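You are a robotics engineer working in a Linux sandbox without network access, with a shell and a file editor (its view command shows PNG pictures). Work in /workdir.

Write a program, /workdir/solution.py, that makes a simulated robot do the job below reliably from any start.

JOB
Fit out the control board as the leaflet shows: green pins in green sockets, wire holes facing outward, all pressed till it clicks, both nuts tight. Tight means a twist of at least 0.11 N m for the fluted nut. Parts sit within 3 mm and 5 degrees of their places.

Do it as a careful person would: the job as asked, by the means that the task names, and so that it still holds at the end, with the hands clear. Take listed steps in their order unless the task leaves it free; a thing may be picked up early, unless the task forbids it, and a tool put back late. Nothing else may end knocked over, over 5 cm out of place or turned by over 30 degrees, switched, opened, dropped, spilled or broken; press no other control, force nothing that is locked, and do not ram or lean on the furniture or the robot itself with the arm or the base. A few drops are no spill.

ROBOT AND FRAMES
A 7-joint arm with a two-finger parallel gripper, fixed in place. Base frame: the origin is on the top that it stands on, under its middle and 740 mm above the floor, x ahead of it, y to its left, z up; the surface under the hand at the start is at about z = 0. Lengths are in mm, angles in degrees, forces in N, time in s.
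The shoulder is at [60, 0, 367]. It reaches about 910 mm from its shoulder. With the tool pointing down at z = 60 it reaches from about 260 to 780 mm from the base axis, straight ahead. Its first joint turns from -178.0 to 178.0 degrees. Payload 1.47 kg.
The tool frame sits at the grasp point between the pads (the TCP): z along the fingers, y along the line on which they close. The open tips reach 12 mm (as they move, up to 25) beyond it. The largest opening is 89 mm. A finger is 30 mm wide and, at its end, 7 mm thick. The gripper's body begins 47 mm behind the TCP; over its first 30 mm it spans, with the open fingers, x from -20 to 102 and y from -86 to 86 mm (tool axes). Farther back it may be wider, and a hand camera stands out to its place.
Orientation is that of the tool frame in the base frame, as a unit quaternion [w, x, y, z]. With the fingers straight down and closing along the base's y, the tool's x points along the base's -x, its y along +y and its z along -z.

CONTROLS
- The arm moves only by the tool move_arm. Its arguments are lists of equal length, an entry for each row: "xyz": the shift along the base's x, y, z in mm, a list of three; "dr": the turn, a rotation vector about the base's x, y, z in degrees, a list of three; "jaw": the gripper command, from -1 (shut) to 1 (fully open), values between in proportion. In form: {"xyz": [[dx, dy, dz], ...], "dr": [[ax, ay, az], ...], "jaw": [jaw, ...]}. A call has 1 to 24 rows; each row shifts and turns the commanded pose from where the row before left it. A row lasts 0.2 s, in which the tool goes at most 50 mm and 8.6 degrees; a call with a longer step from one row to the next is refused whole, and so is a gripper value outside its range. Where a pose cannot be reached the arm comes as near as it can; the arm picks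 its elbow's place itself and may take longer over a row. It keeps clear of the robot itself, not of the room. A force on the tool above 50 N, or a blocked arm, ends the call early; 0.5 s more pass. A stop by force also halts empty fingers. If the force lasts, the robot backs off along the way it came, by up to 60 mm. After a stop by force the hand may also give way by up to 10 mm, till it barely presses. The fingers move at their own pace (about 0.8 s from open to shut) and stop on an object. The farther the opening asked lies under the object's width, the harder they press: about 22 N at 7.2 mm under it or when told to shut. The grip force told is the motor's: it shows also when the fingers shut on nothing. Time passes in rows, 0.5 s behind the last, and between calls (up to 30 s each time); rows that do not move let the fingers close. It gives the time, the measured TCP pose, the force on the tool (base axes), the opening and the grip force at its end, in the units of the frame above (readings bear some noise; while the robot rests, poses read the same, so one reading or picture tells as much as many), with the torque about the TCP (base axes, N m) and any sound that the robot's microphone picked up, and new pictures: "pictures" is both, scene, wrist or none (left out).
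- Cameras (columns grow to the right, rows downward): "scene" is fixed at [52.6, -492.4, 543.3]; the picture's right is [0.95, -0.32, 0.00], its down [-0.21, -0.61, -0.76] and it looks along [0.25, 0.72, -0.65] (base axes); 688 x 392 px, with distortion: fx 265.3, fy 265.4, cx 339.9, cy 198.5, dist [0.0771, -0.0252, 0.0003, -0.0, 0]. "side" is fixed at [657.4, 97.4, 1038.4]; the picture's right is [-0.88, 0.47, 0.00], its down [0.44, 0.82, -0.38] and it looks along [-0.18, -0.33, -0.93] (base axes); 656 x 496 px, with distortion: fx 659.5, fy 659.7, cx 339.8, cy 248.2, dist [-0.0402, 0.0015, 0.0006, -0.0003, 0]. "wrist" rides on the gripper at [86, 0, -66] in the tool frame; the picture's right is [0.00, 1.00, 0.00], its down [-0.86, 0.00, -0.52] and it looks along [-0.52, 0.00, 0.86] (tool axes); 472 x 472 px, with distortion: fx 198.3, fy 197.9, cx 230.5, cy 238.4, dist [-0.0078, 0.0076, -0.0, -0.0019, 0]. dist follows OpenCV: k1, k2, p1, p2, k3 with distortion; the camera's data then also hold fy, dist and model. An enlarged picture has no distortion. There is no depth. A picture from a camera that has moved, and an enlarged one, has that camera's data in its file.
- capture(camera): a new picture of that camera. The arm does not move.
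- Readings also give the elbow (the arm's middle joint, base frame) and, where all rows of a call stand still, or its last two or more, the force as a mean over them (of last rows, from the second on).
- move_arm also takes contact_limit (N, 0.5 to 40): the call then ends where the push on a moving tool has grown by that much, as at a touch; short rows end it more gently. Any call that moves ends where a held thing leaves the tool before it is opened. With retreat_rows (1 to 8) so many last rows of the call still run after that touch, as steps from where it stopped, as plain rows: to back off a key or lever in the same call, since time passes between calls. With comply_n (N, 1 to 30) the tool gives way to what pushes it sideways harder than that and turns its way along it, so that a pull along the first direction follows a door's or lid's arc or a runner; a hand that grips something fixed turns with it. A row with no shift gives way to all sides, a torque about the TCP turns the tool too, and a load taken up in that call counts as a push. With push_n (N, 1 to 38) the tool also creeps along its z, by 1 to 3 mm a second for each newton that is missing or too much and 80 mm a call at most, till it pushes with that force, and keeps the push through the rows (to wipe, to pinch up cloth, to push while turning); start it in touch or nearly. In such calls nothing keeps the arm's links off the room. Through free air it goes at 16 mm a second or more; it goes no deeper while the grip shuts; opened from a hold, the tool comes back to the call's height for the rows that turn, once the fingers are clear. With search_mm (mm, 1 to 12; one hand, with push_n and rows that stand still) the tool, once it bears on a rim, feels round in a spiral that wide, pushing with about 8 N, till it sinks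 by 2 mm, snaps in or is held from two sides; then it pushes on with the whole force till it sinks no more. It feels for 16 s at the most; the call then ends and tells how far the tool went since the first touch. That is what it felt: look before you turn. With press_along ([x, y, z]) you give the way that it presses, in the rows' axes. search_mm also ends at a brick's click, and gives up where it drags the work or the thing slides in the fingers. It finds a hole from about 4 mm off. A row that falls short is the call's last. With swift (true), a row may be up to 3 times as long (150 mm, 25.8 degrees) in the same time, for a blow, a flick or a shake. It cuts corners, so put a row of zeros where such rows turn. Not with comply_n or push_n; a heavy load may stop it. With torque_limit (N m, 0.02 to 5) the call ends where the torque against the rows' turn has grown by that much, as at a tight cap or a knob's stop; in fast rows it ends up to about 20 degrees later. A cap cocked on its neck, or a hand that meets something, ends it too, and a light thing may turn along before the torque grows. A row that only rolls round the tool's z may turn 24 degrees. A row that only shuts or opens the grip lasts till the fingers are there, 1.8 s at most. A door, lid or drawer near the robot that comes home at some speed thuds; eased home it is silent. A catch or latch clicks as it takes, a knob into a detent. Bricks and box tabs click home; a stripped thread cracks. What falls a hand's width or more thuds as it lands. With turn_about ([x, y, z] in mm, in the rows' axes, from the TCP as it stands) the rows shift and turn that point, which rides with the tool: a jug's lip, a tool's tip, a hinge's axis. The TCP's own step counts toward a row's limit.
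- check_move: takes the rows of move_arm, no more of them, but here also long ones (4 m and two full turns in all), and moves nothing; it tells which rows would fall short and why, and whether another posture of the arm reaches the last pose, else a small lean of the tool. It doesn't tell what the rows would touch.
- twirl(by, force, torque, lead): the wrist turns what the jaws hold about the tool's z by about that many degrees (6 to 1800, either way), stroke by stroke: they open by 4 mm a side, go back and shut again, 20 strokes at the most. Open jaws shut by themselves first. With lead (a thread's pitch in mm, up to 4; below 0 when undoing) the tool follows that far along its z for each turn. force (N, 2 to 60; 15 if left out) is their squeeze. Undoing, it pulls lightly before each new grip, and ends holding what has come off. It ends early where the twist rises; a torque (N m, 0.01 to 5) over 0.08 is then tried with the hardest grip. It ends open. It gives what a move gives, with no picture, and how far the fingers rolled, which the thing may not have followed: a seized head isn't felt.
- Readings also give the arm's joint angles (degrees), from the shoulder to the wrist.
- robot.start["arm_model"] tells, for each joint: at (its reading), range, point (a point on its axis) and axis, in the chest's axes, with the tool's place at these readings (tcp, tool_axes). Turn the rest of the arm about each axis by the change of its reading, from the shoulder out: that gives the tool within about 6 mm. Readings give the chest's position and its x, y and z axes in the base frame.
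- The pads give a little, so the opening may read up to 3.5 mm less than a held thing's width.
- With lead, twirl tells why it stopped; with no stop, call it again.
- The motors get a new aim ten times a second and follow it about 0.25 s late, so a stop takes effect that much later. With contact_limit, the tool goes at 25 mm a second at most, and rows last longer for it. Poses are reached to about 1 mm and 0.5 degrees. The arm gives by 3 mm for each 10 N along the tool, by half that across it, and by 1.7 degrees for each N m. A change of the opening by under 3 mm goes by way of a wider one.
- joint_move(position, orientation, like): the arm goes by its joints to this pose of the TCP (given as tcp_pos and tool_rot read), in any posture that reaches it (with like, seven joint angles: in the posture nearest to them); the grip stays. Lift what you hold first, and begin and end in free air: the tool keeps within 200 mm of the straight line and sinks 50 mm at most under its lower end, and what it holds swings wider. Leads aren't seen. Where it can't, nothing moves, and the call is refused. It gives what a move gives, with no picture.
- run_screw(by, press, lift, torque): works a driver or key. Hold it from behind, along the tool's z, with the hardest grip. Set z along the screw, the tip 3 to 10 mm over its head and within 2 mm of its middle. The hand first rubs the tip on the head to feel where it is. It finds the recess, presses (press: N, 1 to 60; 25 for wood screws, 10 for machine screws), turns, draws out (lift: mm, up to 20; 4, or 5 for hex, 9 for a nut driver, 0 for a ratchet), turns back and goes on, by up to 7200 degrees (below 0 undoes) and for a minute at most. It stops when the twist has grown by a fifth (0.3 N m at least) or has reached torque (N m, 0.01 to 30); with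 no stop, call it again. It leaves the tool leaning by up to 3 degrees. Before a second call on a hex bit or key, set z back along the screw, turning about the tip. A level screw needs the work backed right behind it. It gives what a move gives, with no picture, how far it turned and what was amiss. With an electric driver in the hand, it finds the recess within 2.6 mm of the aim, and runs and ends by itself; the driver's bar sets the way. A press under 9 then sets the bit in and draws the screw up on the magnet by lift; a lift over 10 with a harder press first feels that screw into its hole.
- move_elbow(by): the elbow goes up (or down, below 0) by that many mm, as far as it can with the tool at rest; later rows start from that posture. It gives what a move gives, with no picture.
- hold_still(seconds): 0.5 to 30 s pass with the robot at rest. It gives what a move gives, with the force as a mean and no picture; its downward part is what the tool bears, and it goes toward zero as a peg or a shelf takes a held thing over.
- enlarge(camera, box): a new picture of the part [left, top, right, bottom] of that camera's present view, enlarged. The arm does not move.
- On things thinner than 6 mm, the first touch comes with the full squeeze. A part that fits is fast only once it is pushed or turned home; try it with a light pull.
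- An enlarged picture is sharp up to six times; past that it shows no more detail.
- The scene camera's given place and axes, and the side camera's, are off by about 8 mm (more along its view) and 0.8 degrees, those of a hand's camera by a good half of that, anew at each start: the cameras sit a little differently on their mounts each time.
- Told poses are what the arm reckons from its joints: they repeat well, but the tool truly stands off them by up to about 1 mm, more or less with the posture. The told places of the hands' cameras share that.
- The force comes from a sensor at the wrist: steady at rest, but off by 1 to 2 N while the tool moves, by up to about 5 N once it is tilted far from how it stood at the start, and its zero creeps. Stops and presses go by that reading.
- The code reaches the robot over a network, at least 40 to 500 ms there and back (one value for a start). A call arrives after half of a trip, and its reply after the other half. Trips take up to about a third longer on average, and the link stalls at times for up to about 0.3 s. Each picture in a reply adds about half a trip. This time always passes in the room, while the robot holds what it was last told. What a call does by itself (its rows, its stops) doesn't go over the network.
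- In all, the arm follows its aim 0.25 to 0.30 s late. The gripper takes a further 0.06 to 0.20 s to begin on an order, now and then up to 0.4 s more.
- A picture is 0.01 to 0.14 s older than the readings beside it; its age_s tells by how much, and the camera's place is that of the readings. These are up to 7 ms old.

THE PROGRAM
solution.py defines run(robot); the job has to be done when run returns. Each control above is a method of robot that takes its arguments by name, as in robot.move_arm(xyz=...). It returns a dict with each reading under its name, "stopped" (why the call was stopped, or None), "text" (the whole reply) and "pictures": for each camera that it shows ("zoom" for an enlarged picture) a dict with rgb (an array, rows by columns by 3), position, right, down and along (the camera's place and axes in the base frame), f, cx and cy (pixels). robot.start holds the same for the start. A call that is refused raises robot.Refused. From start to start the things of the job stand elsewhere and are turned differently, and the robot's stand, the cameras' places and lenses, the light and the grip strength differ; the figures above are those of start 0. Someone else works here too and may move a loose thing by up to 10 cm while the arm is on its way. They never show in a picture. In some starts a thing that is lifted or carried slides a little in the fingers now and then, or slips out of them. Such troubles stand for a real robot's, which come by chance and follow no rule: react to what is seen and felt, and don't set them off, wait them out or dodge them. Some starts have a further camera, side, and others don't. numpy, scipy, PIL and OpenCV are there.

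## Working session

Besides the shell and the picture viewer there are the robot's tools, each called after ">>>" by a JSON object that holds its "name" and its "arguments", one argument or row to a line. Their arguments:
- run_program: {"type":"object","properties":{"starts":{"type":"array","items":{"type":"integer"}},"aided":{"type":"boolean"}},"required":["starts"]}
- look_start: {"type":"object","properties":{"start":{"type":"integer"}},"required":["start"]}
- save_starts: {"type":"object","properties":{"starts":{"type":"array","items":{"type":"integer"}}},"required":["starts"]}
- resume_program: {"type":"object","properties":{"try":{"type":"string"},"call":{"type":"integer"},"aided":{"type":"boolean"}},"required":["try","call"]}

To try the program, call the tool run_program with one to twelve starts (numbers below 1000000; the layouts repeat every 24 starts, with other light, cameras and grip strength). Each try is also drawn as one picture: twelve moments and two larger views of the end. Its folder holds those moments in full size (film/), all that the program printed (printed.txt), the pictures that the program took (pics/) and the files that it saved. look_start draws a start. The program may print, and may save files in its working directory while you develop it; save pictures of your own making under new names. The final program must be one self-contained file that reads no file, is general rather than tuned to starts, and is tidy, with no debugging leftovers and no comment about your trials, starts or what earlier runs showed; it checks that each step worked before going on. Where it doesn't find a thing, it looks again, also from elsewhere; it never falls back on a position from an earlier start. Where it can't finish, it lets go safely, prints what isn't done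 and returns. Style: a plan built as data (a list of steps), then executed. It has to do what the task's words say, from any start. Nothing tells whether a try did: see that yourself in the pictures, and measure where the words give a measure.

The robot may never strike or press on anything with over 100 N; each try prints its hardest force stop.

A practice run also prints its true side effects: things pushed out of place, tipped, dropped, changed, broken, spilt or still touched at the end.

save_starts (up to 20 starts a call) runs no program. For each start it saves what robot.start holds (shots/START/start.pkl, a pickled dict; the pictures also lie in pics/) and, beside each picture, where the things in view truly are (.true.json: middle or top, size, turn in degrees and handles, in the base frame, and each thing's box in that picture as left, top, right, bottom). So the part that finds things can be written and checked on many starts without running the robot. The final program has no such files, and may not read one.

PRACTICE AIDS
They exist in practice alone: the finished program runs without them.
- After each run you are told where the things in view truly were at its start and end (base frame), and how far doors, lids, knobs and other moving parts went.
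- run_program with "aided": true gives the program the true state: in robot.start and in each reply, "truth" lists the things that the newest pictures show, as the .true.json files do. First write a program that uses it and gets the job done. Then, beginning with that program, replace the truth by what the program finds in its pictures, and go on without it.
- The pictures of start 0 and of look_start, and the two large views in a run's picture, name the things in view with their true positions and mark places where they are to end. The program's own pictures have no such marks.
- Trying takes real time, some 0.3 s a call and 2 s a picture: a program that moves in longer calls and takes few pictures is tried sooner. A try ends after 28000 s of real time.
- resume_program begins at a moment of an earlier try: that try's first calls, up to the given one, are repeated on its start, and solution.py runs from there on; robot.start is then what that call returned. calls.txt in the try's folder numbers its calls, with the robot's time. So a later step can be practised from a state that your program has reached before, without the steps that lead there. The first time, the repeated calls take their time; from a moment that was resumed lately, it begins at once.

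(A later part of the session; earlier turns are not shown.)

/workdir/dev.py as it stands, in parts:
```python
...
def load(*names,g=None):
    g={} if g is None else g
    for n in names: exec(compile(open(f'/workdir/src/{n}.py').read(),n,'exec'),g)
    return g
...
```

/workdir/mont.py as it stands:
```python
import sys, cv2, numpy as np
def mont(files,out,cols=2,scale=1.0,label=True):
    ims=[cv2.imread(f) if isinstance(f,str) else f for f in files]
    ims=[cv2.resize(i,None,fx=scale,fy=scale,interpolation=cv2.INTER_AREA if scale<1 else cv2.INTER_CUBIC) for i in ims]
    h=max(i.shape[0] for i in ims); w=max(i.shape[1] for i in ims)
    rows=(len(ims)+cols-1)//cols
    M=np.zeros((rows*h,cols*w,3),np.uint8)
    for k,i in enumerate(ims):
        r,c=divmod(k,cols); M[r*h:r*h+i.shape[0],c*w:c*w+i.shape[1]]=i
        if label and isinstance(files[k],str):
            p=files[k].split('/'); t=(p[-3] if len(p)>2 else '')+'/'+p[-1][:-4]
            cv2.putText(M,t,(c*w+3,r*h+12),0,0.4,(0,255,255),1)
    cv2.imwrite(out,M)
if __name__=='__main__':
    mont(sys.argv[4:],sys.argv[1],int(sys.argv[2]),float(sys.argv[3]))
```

View /workdir/m.jpg

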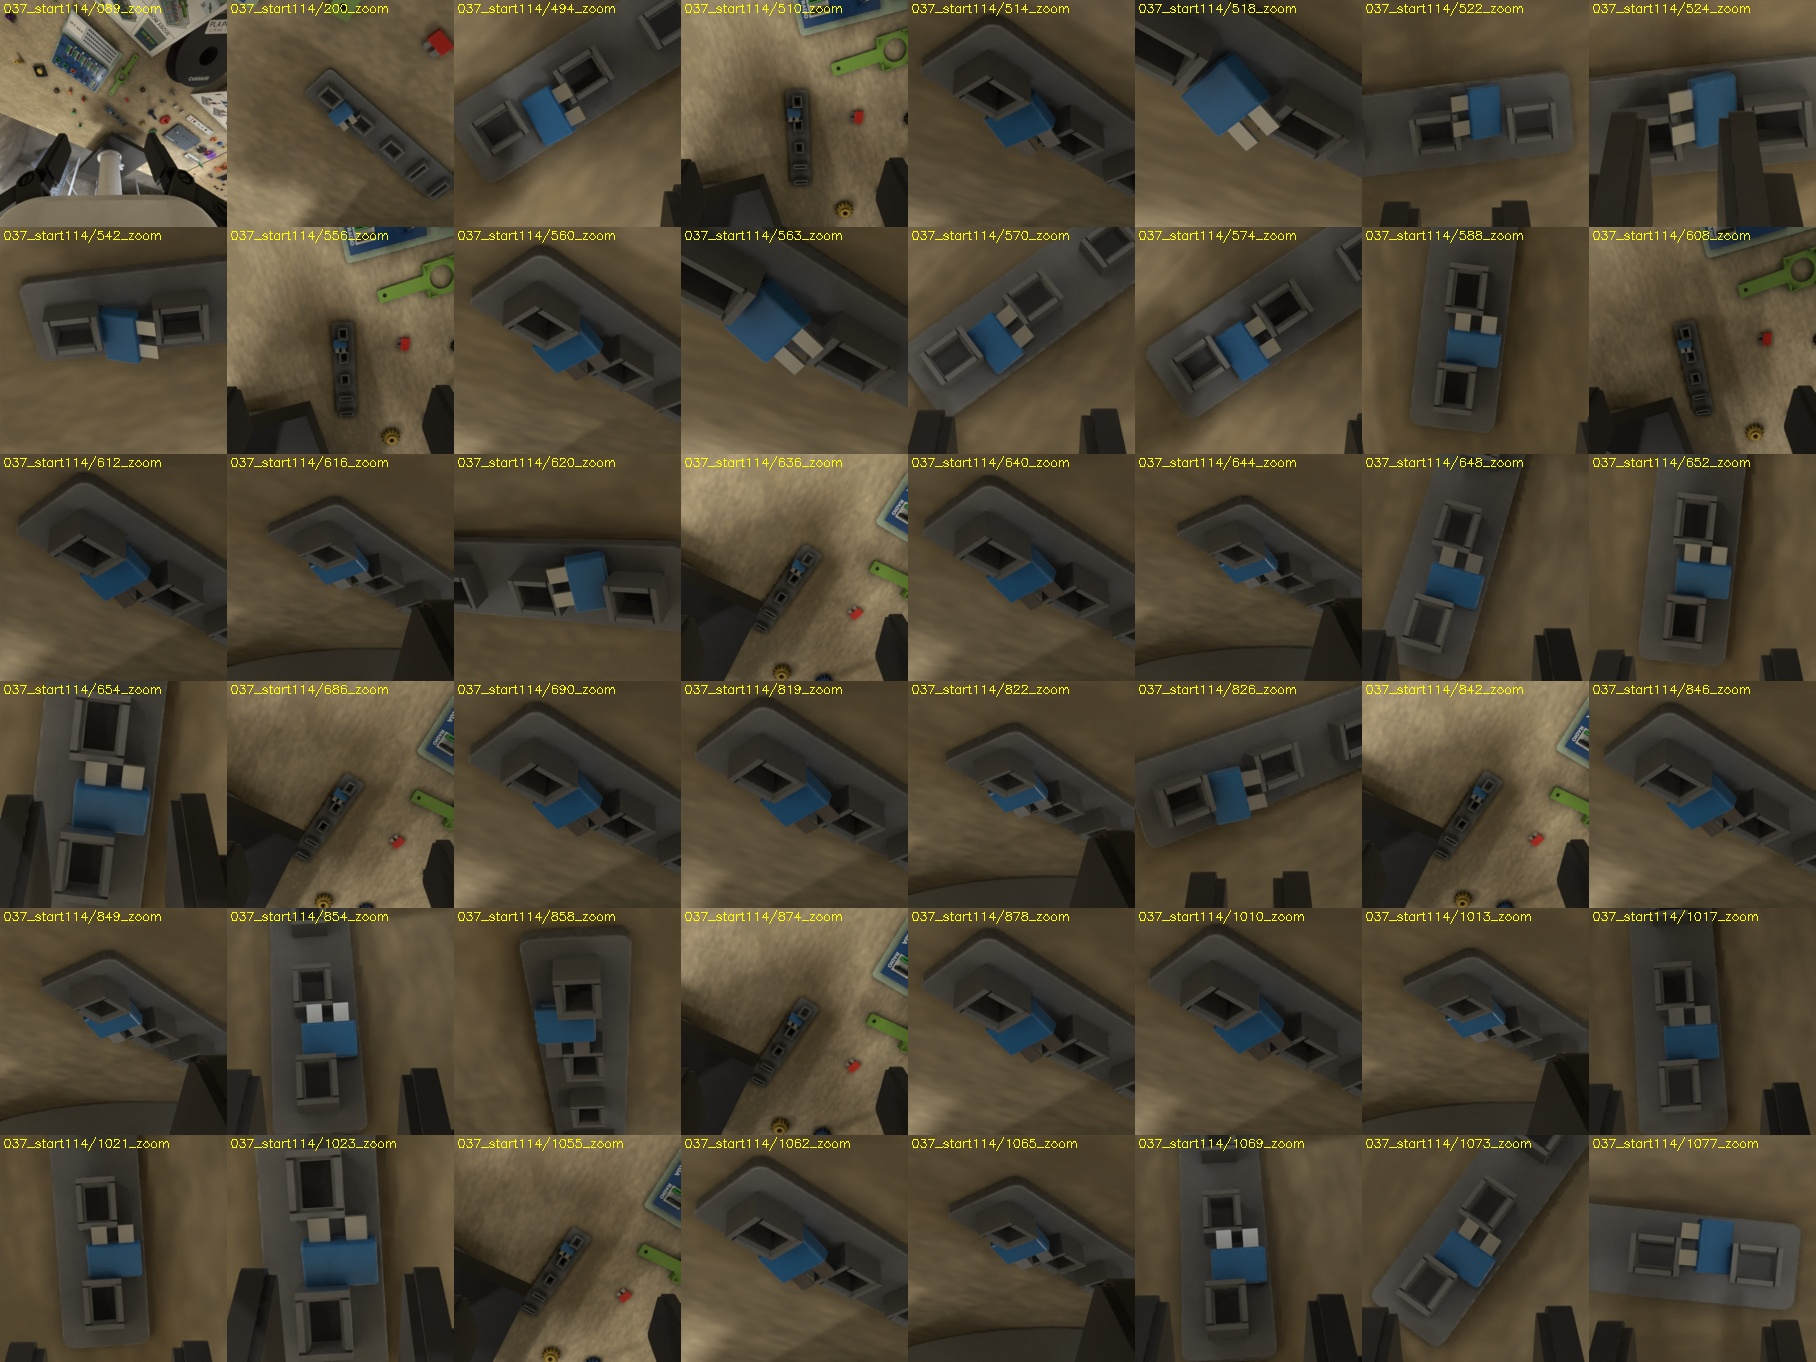

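```bash
cd /workdir && cat > t_pics.py <<'EOF'
import glob,re,json,sys,numpy as np,cv2
from mont import mont
run,a,b=sys.argv[1],int(sys.argv[2]),int(sys.argv[3]); n=int(sys.argv[4]) if len(sys.argv)>4 else 32
calls=[l.split() for l in open(f'runs/{run}/calls.txt')]
z=sorted(glob.glob(f'runs/{run}/pics/*_zoom.png'),key=lambda f:int(re.findall(r'(\d+)_zoom',f)[0]))
en=[c for c in calls if c[-1]=='enlarge']
out=[]
for f,c in zip(z,en):
    if not a<=int(c[0])<=b or len(out)>=n: continue
    j=json.load(open(f[:-3]+'json'))
    p=np.array(j['position']);al=np.array(j['along'])
    ray=al+np.array(j['right'])*(236-j['cx'])/j['f']+np.array(j['down'])*(236-j['cy'])/j['f']
    hit=p+ray*(8-p[2])/ray[2]
    out.append(f); print(c[0],c[1],f[-13:-9],hit[:2].round(0),p.round(0),round(j['f']))
mont(out,'m.jpg',8,0.48)
EOF
python3 t_pics.py 037_start115 900 1250 200 | awk 'NR<=60'
```

```text
901 1381.6 /965 [  43. -225.] [  30. -337.  159.] 1184
907 1392.3 /971 [ 459. -304.] [ 541. -354.  343.] 652
911 1397.2 /976 [  45. -233.] [ 106. -301.  327.] 478
915 1402.3 /980 [  45. -227.] [  44. -374.  110.] 1185
918 1410.6 /983 [  45. -226.] [ -36. -375.  110.] 1187
922 1420.6 /987 [  54. -230.] [  23. -202.  215.] 1186
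926 1428.3 /991 [ 460. -304.] [ 541. -354.  343.] 650
932 1441.5 1001 [  42. -236.] [  46. -328.  327.] 478
936 1447.0 1005 [  44. -227.] [  43. -374.  109.] 1185
939 1456.0 1008 [  44. -226.] [ -37. -375.  109.] 1186
943 1462.9 1012 [  42. -234.] [ 131. -329.  170.] 1185
947 1470.0 1017 [ 460. -304.] [ 541. -354.  342.] 651
953 1481.9 1027 [  42. -236.] [  45. -328.  327.] 479
957 1487.2 1031 [  44. -228.] [  44. -375.  108.] 1186
963 1499.4 1037 [ 464. -321.] [ 518. -354.  231.] 445
966 1503.4 1040 [  87. -353.] [ 111. -454.  412.] 395
969 1506.7 1043 [  65. -669.] [  73. -501.  442.] 396
972 1510.1 1046 [ 260. -291.] [ 331. -368.  412.] 395
975 1513.5 1049 [ 345. -604.] [ 283. -449.  442.] 396
978 1517.0 1052 [ 377. -154.] [ 478. -182.  412.] 395
981 1520.4 1055 [ 574. -426.] [ 451. -313.  442.] 396
984 1525.3 1058 [ 705. -171.] [ 547. -118.  442.] 396
987 1528.8 1061 [410.  26.] [514.  50. 412.] 395
991 1536.0 1065 [107.  67.] [202. -31. 316.] 1185
994 1541.9 1068 [715. 118.] [551.  99. 442.] 396
998 1546.6 1072 [ 395. -259.] [ 449. -290.  227.] 878
1002 1553.2 1077 [ 396. -316.] [ 445. -352.  228.] 878
1006 1561.8 1081 [ 396. -374.] [ 443. -414.  227.] 876
1010 1570.6 1085 [ 458. -259.] [ 514. -285.  228.] 878
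1014 1577.6 1089 [ 458. -316.] [ 511. -348.  227.] 878
1018 1586.5 1093 [ 458. -373.] [ 509. -410.  227.] 878
1022 1593.8 1097 [ 520. -259.] [ 578. -282.  228.] 879
1026 1602.2 1101 [ 520. -316.] [ 575. -344.  227.] 878
1030 1609.9 1105 [ 521. -374.] [ 573. -406.  228.] 879
1034 1617.5 1109 [ 458. -316.] [ 511. -348.  227.] 878
1038 1626.6 1113 [ 463. -322.] [ 540. -370.  328.] 479
1042 1630.5 1117 [ 464. -321.] [ 518. -353.  232.] 446
1045 1634.0 1121 [ 650. -310.] [ 508. -225.  442.] 396
1048 1637.4 1124 [404. -84.] [507. -92. 412.] 395
1052 1642.9 1128 [  45. -218.] [  45. -363.  108.] 1185
1056 1656.1 1132 [102.  73.] [205. -16. 316.] 1185
1059 1661.9 1135 [ 315. -243.] [ 402. -304.  412.] 395
1063 1666.5 1139 [  46. -228.] [  46. -374.  109.] 1185
1066 1674.9 1142 [  44. -226.] [ -34. -375.  109.] 1187
1070 1684.0 1146 [  57. -229.] [ -20. -200.  191.] 1185
1074 1690.6 1150 [ 460. -304.] [ 542. -354.  343.] 651
1080 1703.9 1160 [  42. -236.] [  46. -327.  327.] 478
1084 1709.4 1164 [  44. -228.] [  43. -375.  109.] 1185
1087 1717.4 1167 [  46. -226.] [ -37. -376.  109.] 1186
1091 1726.9 1172 [  56. -237.] [  78. -201.  214.] 1185
1095 1734.5 1176 [ 460. -304.] [ 542. -354.  343.] 651
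1101 1746.3 1186 [  44. -236.] [  47. -328.  327.] 478
1105 1751.7 1190 [  44. -227.] [  43. -374.  110.] 1185
1111 1763.8 1196 [ 464. -321.] [ 519. -354.  232.] 446
1114 1767.8 1199 [  88. -352.] [ 112. -455.  412.] 395
1117 1771.1 1202 [  64. -668.] [  73. -501.  442.] 396
1120 1776.1 1205 [ 259. -292.] [ 332. -368.  411.] 395
1123 1779.5 1208 [ 345. -605.] [ 282. -448.  442.] 396
1126 1782.9 1211 [ 377. -153.] [ 479. -183.  412.] 395
1130 1790.2 1215 [108.  59.] [196. -47. 316.] 1186
```

```bash
cd /workdir && python3 t_pics.py 037_start115 835 975 48 | awk 'NR<=24'
```

```text
835 1281.7 /898 [ 649. -290.] [ 458. -305.  211.] 1185
836 1282.0 /899 [ 575. -295.] [ 458. -305.  211.] 766
838 1285.0 /901 [ 615. -293.] [ 457. -304.  172.] 1185
839 1285.3 /902 [ 584. -296.] [ 457. -304.  173.] 628
849 1307.7 /912 [ 564. -297.] [ 458. -305.  121.] 1185
851 1308.9 /914 [ 564. -297.] [ 458. -305.  121.] 1185
855 1314.0 /918 [ 548. -298.] [ 458. -305.  212.] 936
856 1314.5 /919 [ 556. -297.] [ 458. -305.  212.] 1186
860 1318.5 /923 [ 807. -319.] [ 640. -300.  128.] 1185
862 1322.8 /925 [ 812. -321.] [ 661. -303.   72.] 1185
866 1328.4 /930 [ 820. -322.] [ 676. -306.   48.] 1184
873 1340.5 /937 [ 459. -305.] [ 541. -355.  344.] 652
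877 1344.7 /941 [ 760. -326.] [ 742. -310.  340.] 478
881 1348.9 /945 [ 464. -321.] [ 518. -354.  232.] 445
884 1352.6 /948 [ 706. -171.] [ 546. -118.  442.] 396
887 1357.5 /951 [ 575. -425.] [ 451. -313.  442.] 396
890 1360.9 /954 [ 379. -153.] [ 478. -183.  412.] 395
894 1366.0 /958 [  47. -223.] [  47. -369.  108.] 1187
897 1374.6 /961 [  40. -227.] [ -33. -369.  108.] 1189
901 1381.6 /965 [  43. -225.] [  30. -337.  159.] 1184
907 1392.3 /971 [ 459. -304.] [ 541. -354.  343.] 652
911 1397.2 /976 [  45. -233.] [ 106. -301.  327.] 478
915 1402.3 /980 [  45. -227.] [  44. -374.  110.] 1185
918 1410.6 /983 [  45. -226.] [ -36. -375.  110.] 1187
```

View /workdir/m.jpg

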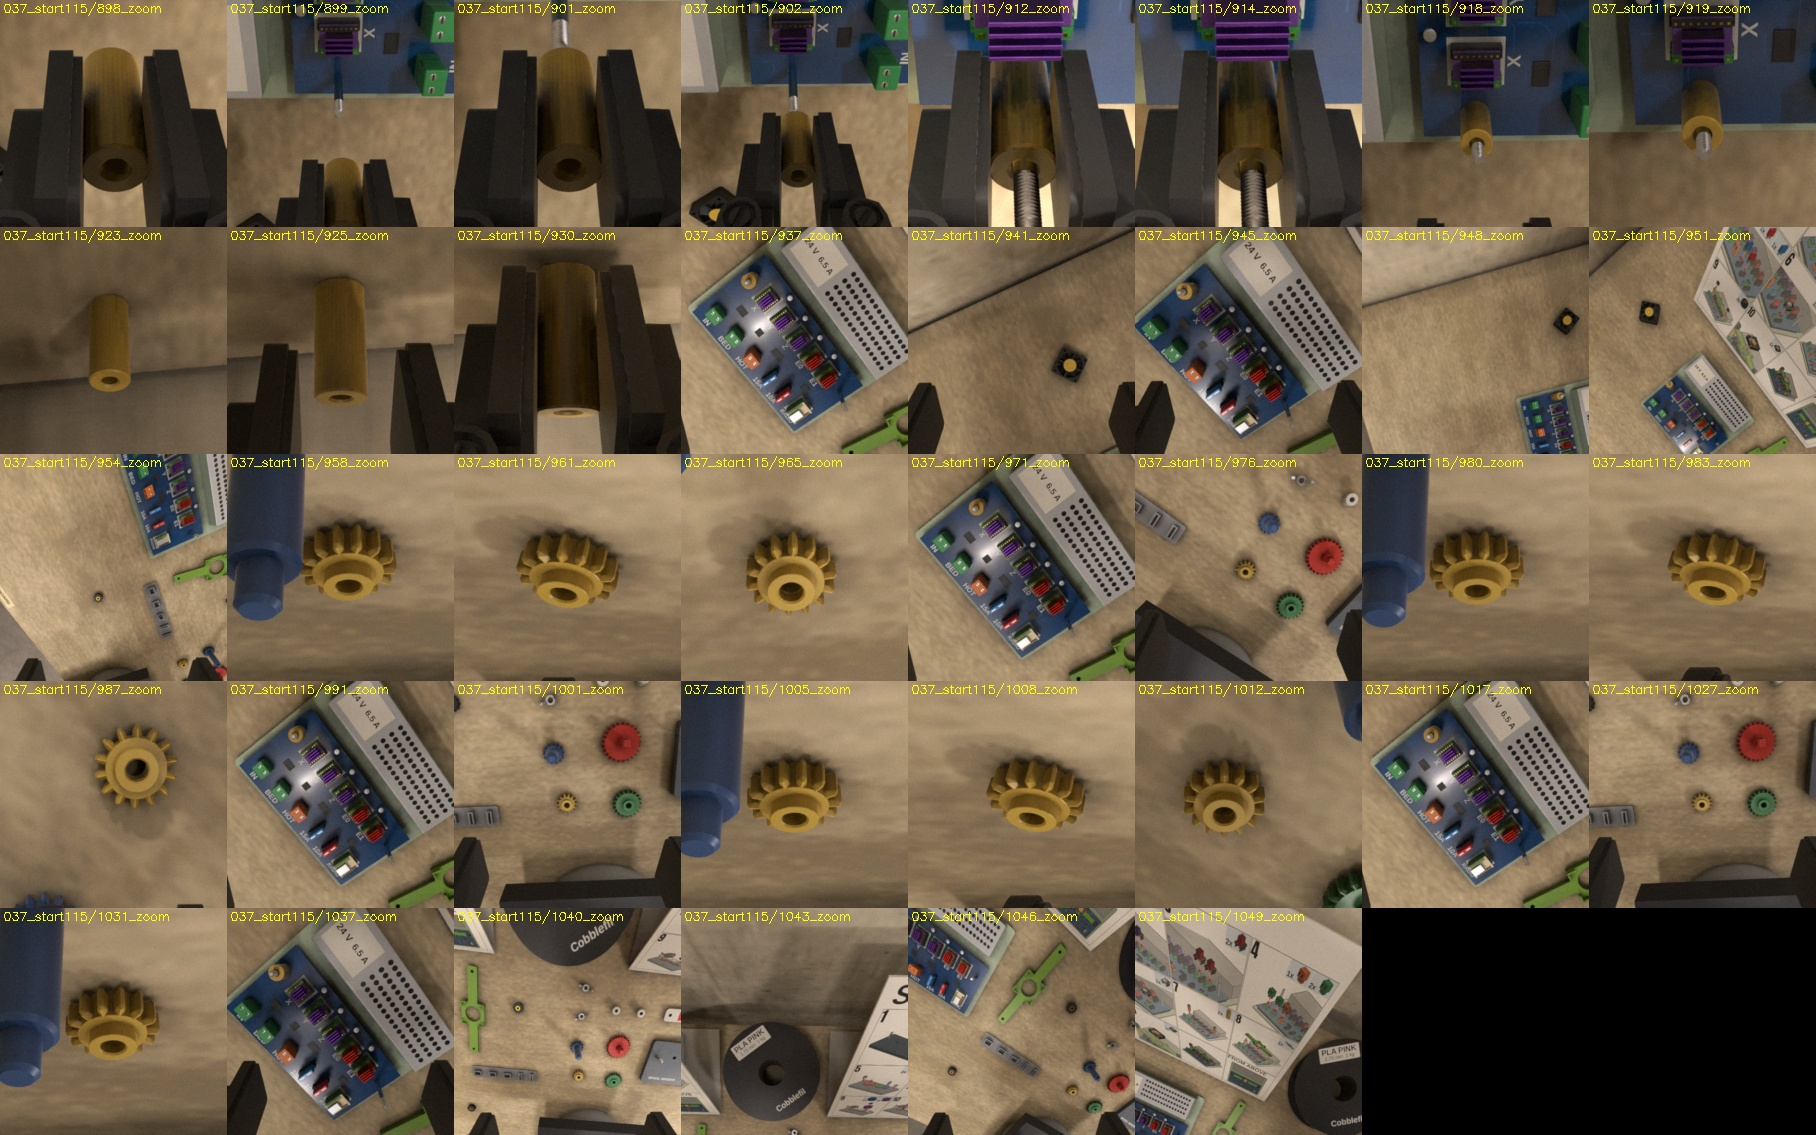

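```bash
cd /workdir && cat t_steps.py t_x.py; cat steps.txt; sed -n 1,200p shim.py | cut -c1-220
```

```text
def _load(fitter,robot):
    import glob
    for f in glob.glob('/workdir/data/w7_*.pkl'):
        w=_pk.load(open(f,'rb'))
        if np.allclose(w['start']['tcp_pos'],robot.start['tcp_pos'],atol=.3) and np.allclose(w['start']['joint angles'],robot.start['joint angles'],atol=.3): break
    else: raise SystemExit('no world')
    room=fitter.room; room.board=w['board']; room.tall=w['tall']; room.tall_tree=KDTree(room.tall); room.clutter=w['clutter']; room.bare=w['bare']
    room.loose=[Thing(globals()[n],p) for n,p in w['loose']]
    for t in room.loose:
        if t.kind is SPACER: room.clutter=room.clutter[norm((room.clutter-t.middle())[:,:2],axis=1)>40]
    fitter.eye.error=w['error']; fitter.eye.drift=w['drift']; fitter.eye.mount=w['mount']; fitter.eye.bench=w['bench']; fitter.scout.bearing=w['bearing']
    fitter.arm.move(shift(z=max(0.0, 380 - fitter.arm.pose[2, 3])) @ fitter.arm.pose)
    T=fitter.scout.station(w['bearing']+30,OUTWARD); fitter.arm.swing(room.posture(T),T)
def run(robot):
    robot=_Robot(robot); t=_tm.time(); fitter=Fitter(robot); _load(fitter,robot)
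    try:
        fitter.work_through([PLAN[k] for k in eval(open('/workdir/steps.txt').read())])
    except (Trouble,Defeat) as e: print('NOT DONE',e)
    fitter.withdraw()
    print('real %.0f'%(_tm.time()-t))
def run(robot):
    """drop harness: steps.txt = {key: (steps, [(step, mode), ...])}; mode low / hover / away"""
    robot=_Robot(robot); f=Fitter(robot); _load(f,robot); arm=f.arm; t=_tm.time()
    cfg=eval(open('/workdir/steps.txt').read()); key=int(round(robot.start['tcp_pos'][0])); steps,drops=cfg.get(key,cfg[None]); drops=list(drops)
    rng=np.random.default_rng(abs(key)+cfg.get('seed',0)); line=Fitter.line_up; seek=Scout.seek
    def line_drop(s,step,seat):
        k=PLAN.index(step); mine=[d for d in drops if d[0]==k]
        if mine:
            drops.remove(mine[0]); mode=mine[0][1]
            if mode=='low': s.feel_way(s.hold.tool_for(s.room.board@shift(z=step.rise+rng.uniform(5,30))@seat))
            if mode=='away':
                p=apply(s.room.board,[rng.uniform(-75,75),rng.uniform(-70,60),rng.uniform(100,140)]); arm.move(shift(*(p-arm.pose[:3,3]))@arm.pose)
            w=s.hold.width; arm.grip(w+6); arm.grip(w-SQUEEZE); log('DROPPED',step.name,mode,'at',_hp(s))
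            if s.is_holding(): arm.grip(w+25); arm.grip(w-SQUEEZE)
        return line(s,step,seat)
    Fitter.line_up=line_drop
    try: f.work_through([PLAN[k] for k in steps])
    except (Trouble,Defeat) as e: print('NOT DONE',e)
    f.withdraw(); print('real %.0f'%(_tm.time()-t))
{None: ([], []), 315: ([11, 12, 13, 14, 15, 16], []), 454: ([0, 4, 11, 12, 13, 14, 15, 16], [(11, 'hover'), (12, 'low'), (13, 'low'), (14, 'hover'), (15, 'low'), (16, 'hover')]), 404: ([3, 4, 5, 6, 7, 8, 9, 10], [(6, 'hover'), (7, 'low'), (8, 'low'), (9, 'hover'), (10, 'low')]), -24: ([0, 1, 2, 7, 10, 11, 12, 13, 14], [(1, 'hover'), (2, 'away'), (10, 'hover'), (11, 'low'), (13, 'hover'), (14, 'low')])}# ---- dev shim
import pickle as _pk, time as _tm, os as _os, traceback as _tb
np.set_printoptions(suppress=True,linewidth=200,precision=2)
_T0=_tm.time(); _CAP=2000
_log=open('log.txt','w'); _n=[0]; _S={'calls':0}
def log(*a): print(f"[{_S['calls']}]",*a,file=_log,flush=True)
def _overlay(view,scene,name):
    rgb=np.clip((view.image-0.05)*view.bench,0,255); im=(255*(rgb[:,:,::-1]/255.)**0.75).astype(np.uint8).copy()
    b,p=scene[0]; e=visible_edges(b,p,list(scene[1:]),view,step=4)
    for u in e.pixels: cv2.circle(im,tuple(np.round(u).astype(int).tolist()),0,(0,255,255),-1)
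    cv2.imwrite(f'v{_S["calls"]:04d}_{name}.jpg',im)
def _name(body):
    for k,v in globals().items():
        if isinstance(v,Kind) and v.body is body: return k
    return 'BOARD' if body is BOARD else 'FINGERS'
_sight=sight; _search=search
def sight(body,pose,view,leeway,others=(),*a,**k):
    s=_sight(body,pose,view,leeway,others,*a,**k); _S['view']=view
    if not _S.get('in'):
        import sys; fr=sys._getframe(1); me=fr.f_locals.get('self'); arm=getattr(me,'arm',None)
        with open('sights.pkl','ab') as fh: _pk.dump(dict(call=_S['calls'],who=fr.f_code.co_name,name=_name(body),prior=pose,pose=s.pose,q=s.quality,a=s.agreement,leeway=leeway,camera=view.camera,bench=view.bench,tool=ar
        log('  sight',_name(body),'d',apply(s.pose,body.middle)-apply(pose,body.middle),six_of(s.pose@inv(pose))[3:],'q %.2f a %.2f'%s[1:3]); _overlay(view,[(body,s.pose)]+list(others),_name(body))
    return s
def search(body,rests,view,near,within,others=(),*a,**k):
    _S['in']=1; t=_tm.time(); s=_search(body,rests,view,near,within,others,*a,**k); _S['in']=0
    log('  search',_name(body),len(rests),'at',apply(s.pose,body.middle),'yaw %.0f tilt %.0f'%(heading(s.pose[:,0]),angle_between(s.pose[:3,2],UP)),'q %.2f a %.2f'%s[1:3],'%.1fs'%(_tm.time()-t)); _overlay(view,[(body,s.p
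    return s
_sa=search_askew
def search_askew(body,view,near,within,scene):
    _S['in']=1; t=_tm.time(); s=_sa(body,view,near,within,scene); _S['in']=0; m=apply(s.pose,body.middle)
    log('  askew',_name(body),'at',m,'tilt %.0f'%angle_between(s.pose[:3,2],UP),'q %.2f a %.2f'%s[1:3],'%.1fs'%(_tm.time()-t),_truth(m)); _overlay(view,[(body,s.pose)]+list(scene),'a_'+_name(body))
    _pk.dump(dict(name=_name(body),near=near,within=within,scene=[(_name(b),p) for b,p in scene],camera=view.camera,bench=view.bench,truth=_S.get('truth')),open(f'a{_S["calls"]:04d}.pkl','wb'))
    return s
_tri=triangulated
def triangulated(body,pose,first,second,scene):
    _S['in']=1; p=_tri(body,pose,first,second,scene); _S['in']=0; m=apply(p,body.middle)
    log('  triangulated',_name(body),'moved',m-apply(pose,body.middle),'tilt %.0f'%angle_between(p[:3,2],UP),_truth(m)); _overlay(second,[(body,p)]+list(scene),'t_'+_name(body))
    return p
_slide_of=slide_of
def slide_of(marks,view,tool):
    t=_tm.time(); m,g=_slide_of(marks,view,tool); c=marks.points.mean(0)
    log('  slide',apply(m,c)-c,'pitch %.1f gain %.3f n %d %.1fs'%(six_of(m)[4],g,len(marks.points),_tm.time()-t))
    rgb=np.clip((view.image-0.05)*view.bench,0,255); im=(255*(rgb[:,:,::-1]/255.)**0.75).astype(np.uint8).copy()
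    for u in view.project(apply(tool,marks.points)): cv2.circle(im,tuple(np.round(u).astype(int).tolist()),0,(0,255,255),-1)
    for u in view.project(apply(tool@m,marks.points)): cv2.circle(im,tuple(np.round(u).astype(int).tolist()),0,(255,0,255),-1)
    cv2.imwrite(f'v{_S["calls"]:04d}_slide.jpg',im)
    _pk.dump(dict(points=marks.points,normals=marks.normals,camera=view.camera,f=view.f,centre=view.centre,bench=view.bench,tool=tool,truth=_S.get('truth')),open(f's{_S["calls"]:04d}.pkl','wb'))
    return m,g
class _Robot:
    def __init__(s,r): s.r=r; s.start=r.start; s.Refused=r.Refused
    def __getattr__(s,n):
        def f(**k):
            _S['calls']+=1
            if _tm.time()-_T0>_CAP and not _S.get('over'): _S['over']=1; raise Defeat('DEV TIME CAP')
            try: r=getattr(s.r,n)(**k)
            except s.Refused as e: log(n,'REFUSED',str(e)[:200]); raise
            if 'truth' in r and n=='enlarge': _S['truth']=r['truth']
            if n=='enlarge' and not _S.get('k'): _S['k']=1; log('enlarge keys',list(r))
            if n=='enlarge' and any(w in r['text'] for w in ('heard','snap','thud')): log('enlarge HEARD',r['text'][:300])
            if n!='enlarge':
                o={a:b for a,b in k.items() if a not in('xyz','dr','jaw','position','orientation','like')}
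                extra={a:b for a,b in r.items() if a not in s.start and a not in('truth','mean force','stops so far') and not a.startswith('stopped') and not a.startswith('joints allow')}
                log(n,len(k.get('xyz',[])) or '',o or '','t',r['time'],r['tcp_pos'],'F',r['contact_force'],'w',r['gripper_width'],r['gripper_force'],'j',(str(np.round(r['joint angles']).astype(int))+(' DEV %.0f'%np.abs(n
            return r
        return f
def _trace(cls,name,fmt):
    f=getattr(cls,name)
    def g(s,*a,**k):
        t=_tm.time()
        try: r=f(s,*a,**k)
        except Trouble as e: log('!!',name,'TROUBLE',e); raise
        log('--',name,fmt(s,a,r),'%.0fs'%(_tm.time()-t)); return r
    setattr(cls,name,g)
def _truth(p):
    T=_S.get('truth')
    if not T: return ''
    L=T if isinstance(T,list) else T.get('things',[])
    if not L: return ''
    t=min(L,key=lambda t:norm(np.array(t['centre'])-p)); return f"TRUE {t['name']} d {np.array(t['centre'])-p} yaw {t['yaw']} tilt {t['tilt']}"
if 'Fitter' in globals():
    _ln=lambda T:'%.0f'%angle_between(T[:3,2],-UP)
    _hp=lambda s:apply(s.arm.pose@s.hold.pose,s.hold.body.middle)
    _trace(Fitter,'choose',lambda s,a,r:f"{a[0].name}: at {r[0].middle()} lean {_ln(r[0].pose@r[1].tool)}/{r[1].goal and _ln(r[1].goal.pose@r[1].tool)} w {r[1].width:.1f} cost {r[1].cost:.1f} {'ROUGH' if r[1].goal is Non
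    _trace(Hand,'close_on',lambda s,a,r:f"vs plan {six_of(s.hold.pose@a[1].tool)} marks {len(s.hold.marks.points)} z {a[0].pose[2,3]:.1f} {_truth(_hp(s))}")
    _trace(Hand,'check_hold',lambda s,a,r:f"{'SLID '+str(apply(s.hold.pose,s.hold.body.middle)-apply(s.hold.taken,s.hold.body.middle))+str(six_of(s.hold.pose@inv(s.hold.taken))[3:]) if r else ''} {_truth(_hp(s))}")
    def _flip(s,a,r):
        t=a[0]
        if len(t.kind.symmetries)>1: return _truth(t.middle())
        _S['in']=1; m=[sight(t.kind.body,t.pose@turn(z=y),_S['view'],AT_REST,s.scene(t),2) for y in (0,180)]; _S['in']=0
        return 'flip q %.2f/%.2f a %.2f/%.2f'%(m[0][1],m[1][1],m[0][2],m[1][2])+' yaw %.0f '%heading(t.pose[:,0])+_truth(t.middle())
    _trace(Hand,'look_again',_flip)
    _trace(Fitter,'line_up',lambda s,a,r:f"home {r:.1f}")
    _trace(Hand,'set_down',lambda s,a,r:"")
    _trace(Fitter,'standing_in',lambda s,a,r:f"{r is not None}")
    _trace(Hand,'lay_aside',lambda s,a,r:"")
    _trace(Hand,'drag_clear',lambda s,a,r:f"{a[0].middle()}")
    _trace(Scout,'leads',lambda s,a,r:f"{a[0].name} {[x.round() for x in r]}")
    _trace(Scout,'likenesses',lambda s,a,r:f"{a[0].name} {[x.round() for x in r]}")
    _trace(Scout,'examine',lambda s,a,r:f"{r} {_truth(a[1])}")
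    def _hs(s,a,r):
        st,t=a; out=f"{r:.1f}"
        if len(st.kind.symmetries)==1:
            _S['in']=1; m=[sight(st.kind.body,s.room.board@st.seat@turn(z=y),_S['view'],[0.3,0.3,2,1,1,3],s.scene(t)) for y in (0,180)]; _S['in']=0
            out+=' flip q %.2f/%.2f a %.2f/%.2f'%(m[0][1],m[1][1],m[0][2],m[1][2])
        return out+' '+_truth(apply(s.room.board@st.seat,st.kind.body.middle))
    _trace(Fitter,'gap_seen',_hs)
    _trace(Fitter,'recover',lambda s,a,r:"")
    _trace(Scout,'seek',lambda s,a,r:f'{a[0].name} {r}')
    _trace(Scout,'survey',lambda s,a,r:f"{len(s.room.loose)} parts, err {six_of(s.eye.error)} drift {s.eye.drift}")
    _trace(Fitter,'attempt',lambda s,a,r:"DONE "+a[0].name)
    _way=Scout.way_to
    def _wt(s,goal,joints,load):
        r=_way(s,goal,joints,load)
        if r is None:
            log('NO WAY from',s.arm.joints,'to',joints); room=s.room
            _pk.dump(dict(goal=goal,joints=joints,load=load,at=s.arm.joints,pose=s.arm.pose,opening=s.arm.opening,board=room.board,loose=[(_name(t.kind.body),t.pose) for t in room.loose],fitted=[x.name for x in room.fitt
        return r
    Scout.way_to=_wt
    _survey=Scout.survey
    def _sv(s,kinds):
        _survey(s,kinds); room=s.room
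        _pk.dump(dict(error=s.eye.error,drift=s.eye.drift,mount=s.eye.mount,records=s.eye.records,bench=s.eye.bench,board=room.board,loose=[(_name(t.kind.body),t.pose) for t in room.loose],tall=room.tall,clutter=room.clu
    Scout.survey=_sv
if 'run' in globals():
    _run=run
    def run(robot):
        t=_tm.time()
        try: _run(_Robot(robot))
        finally: print('real %.0f s'%(_tm.time()-t))
```

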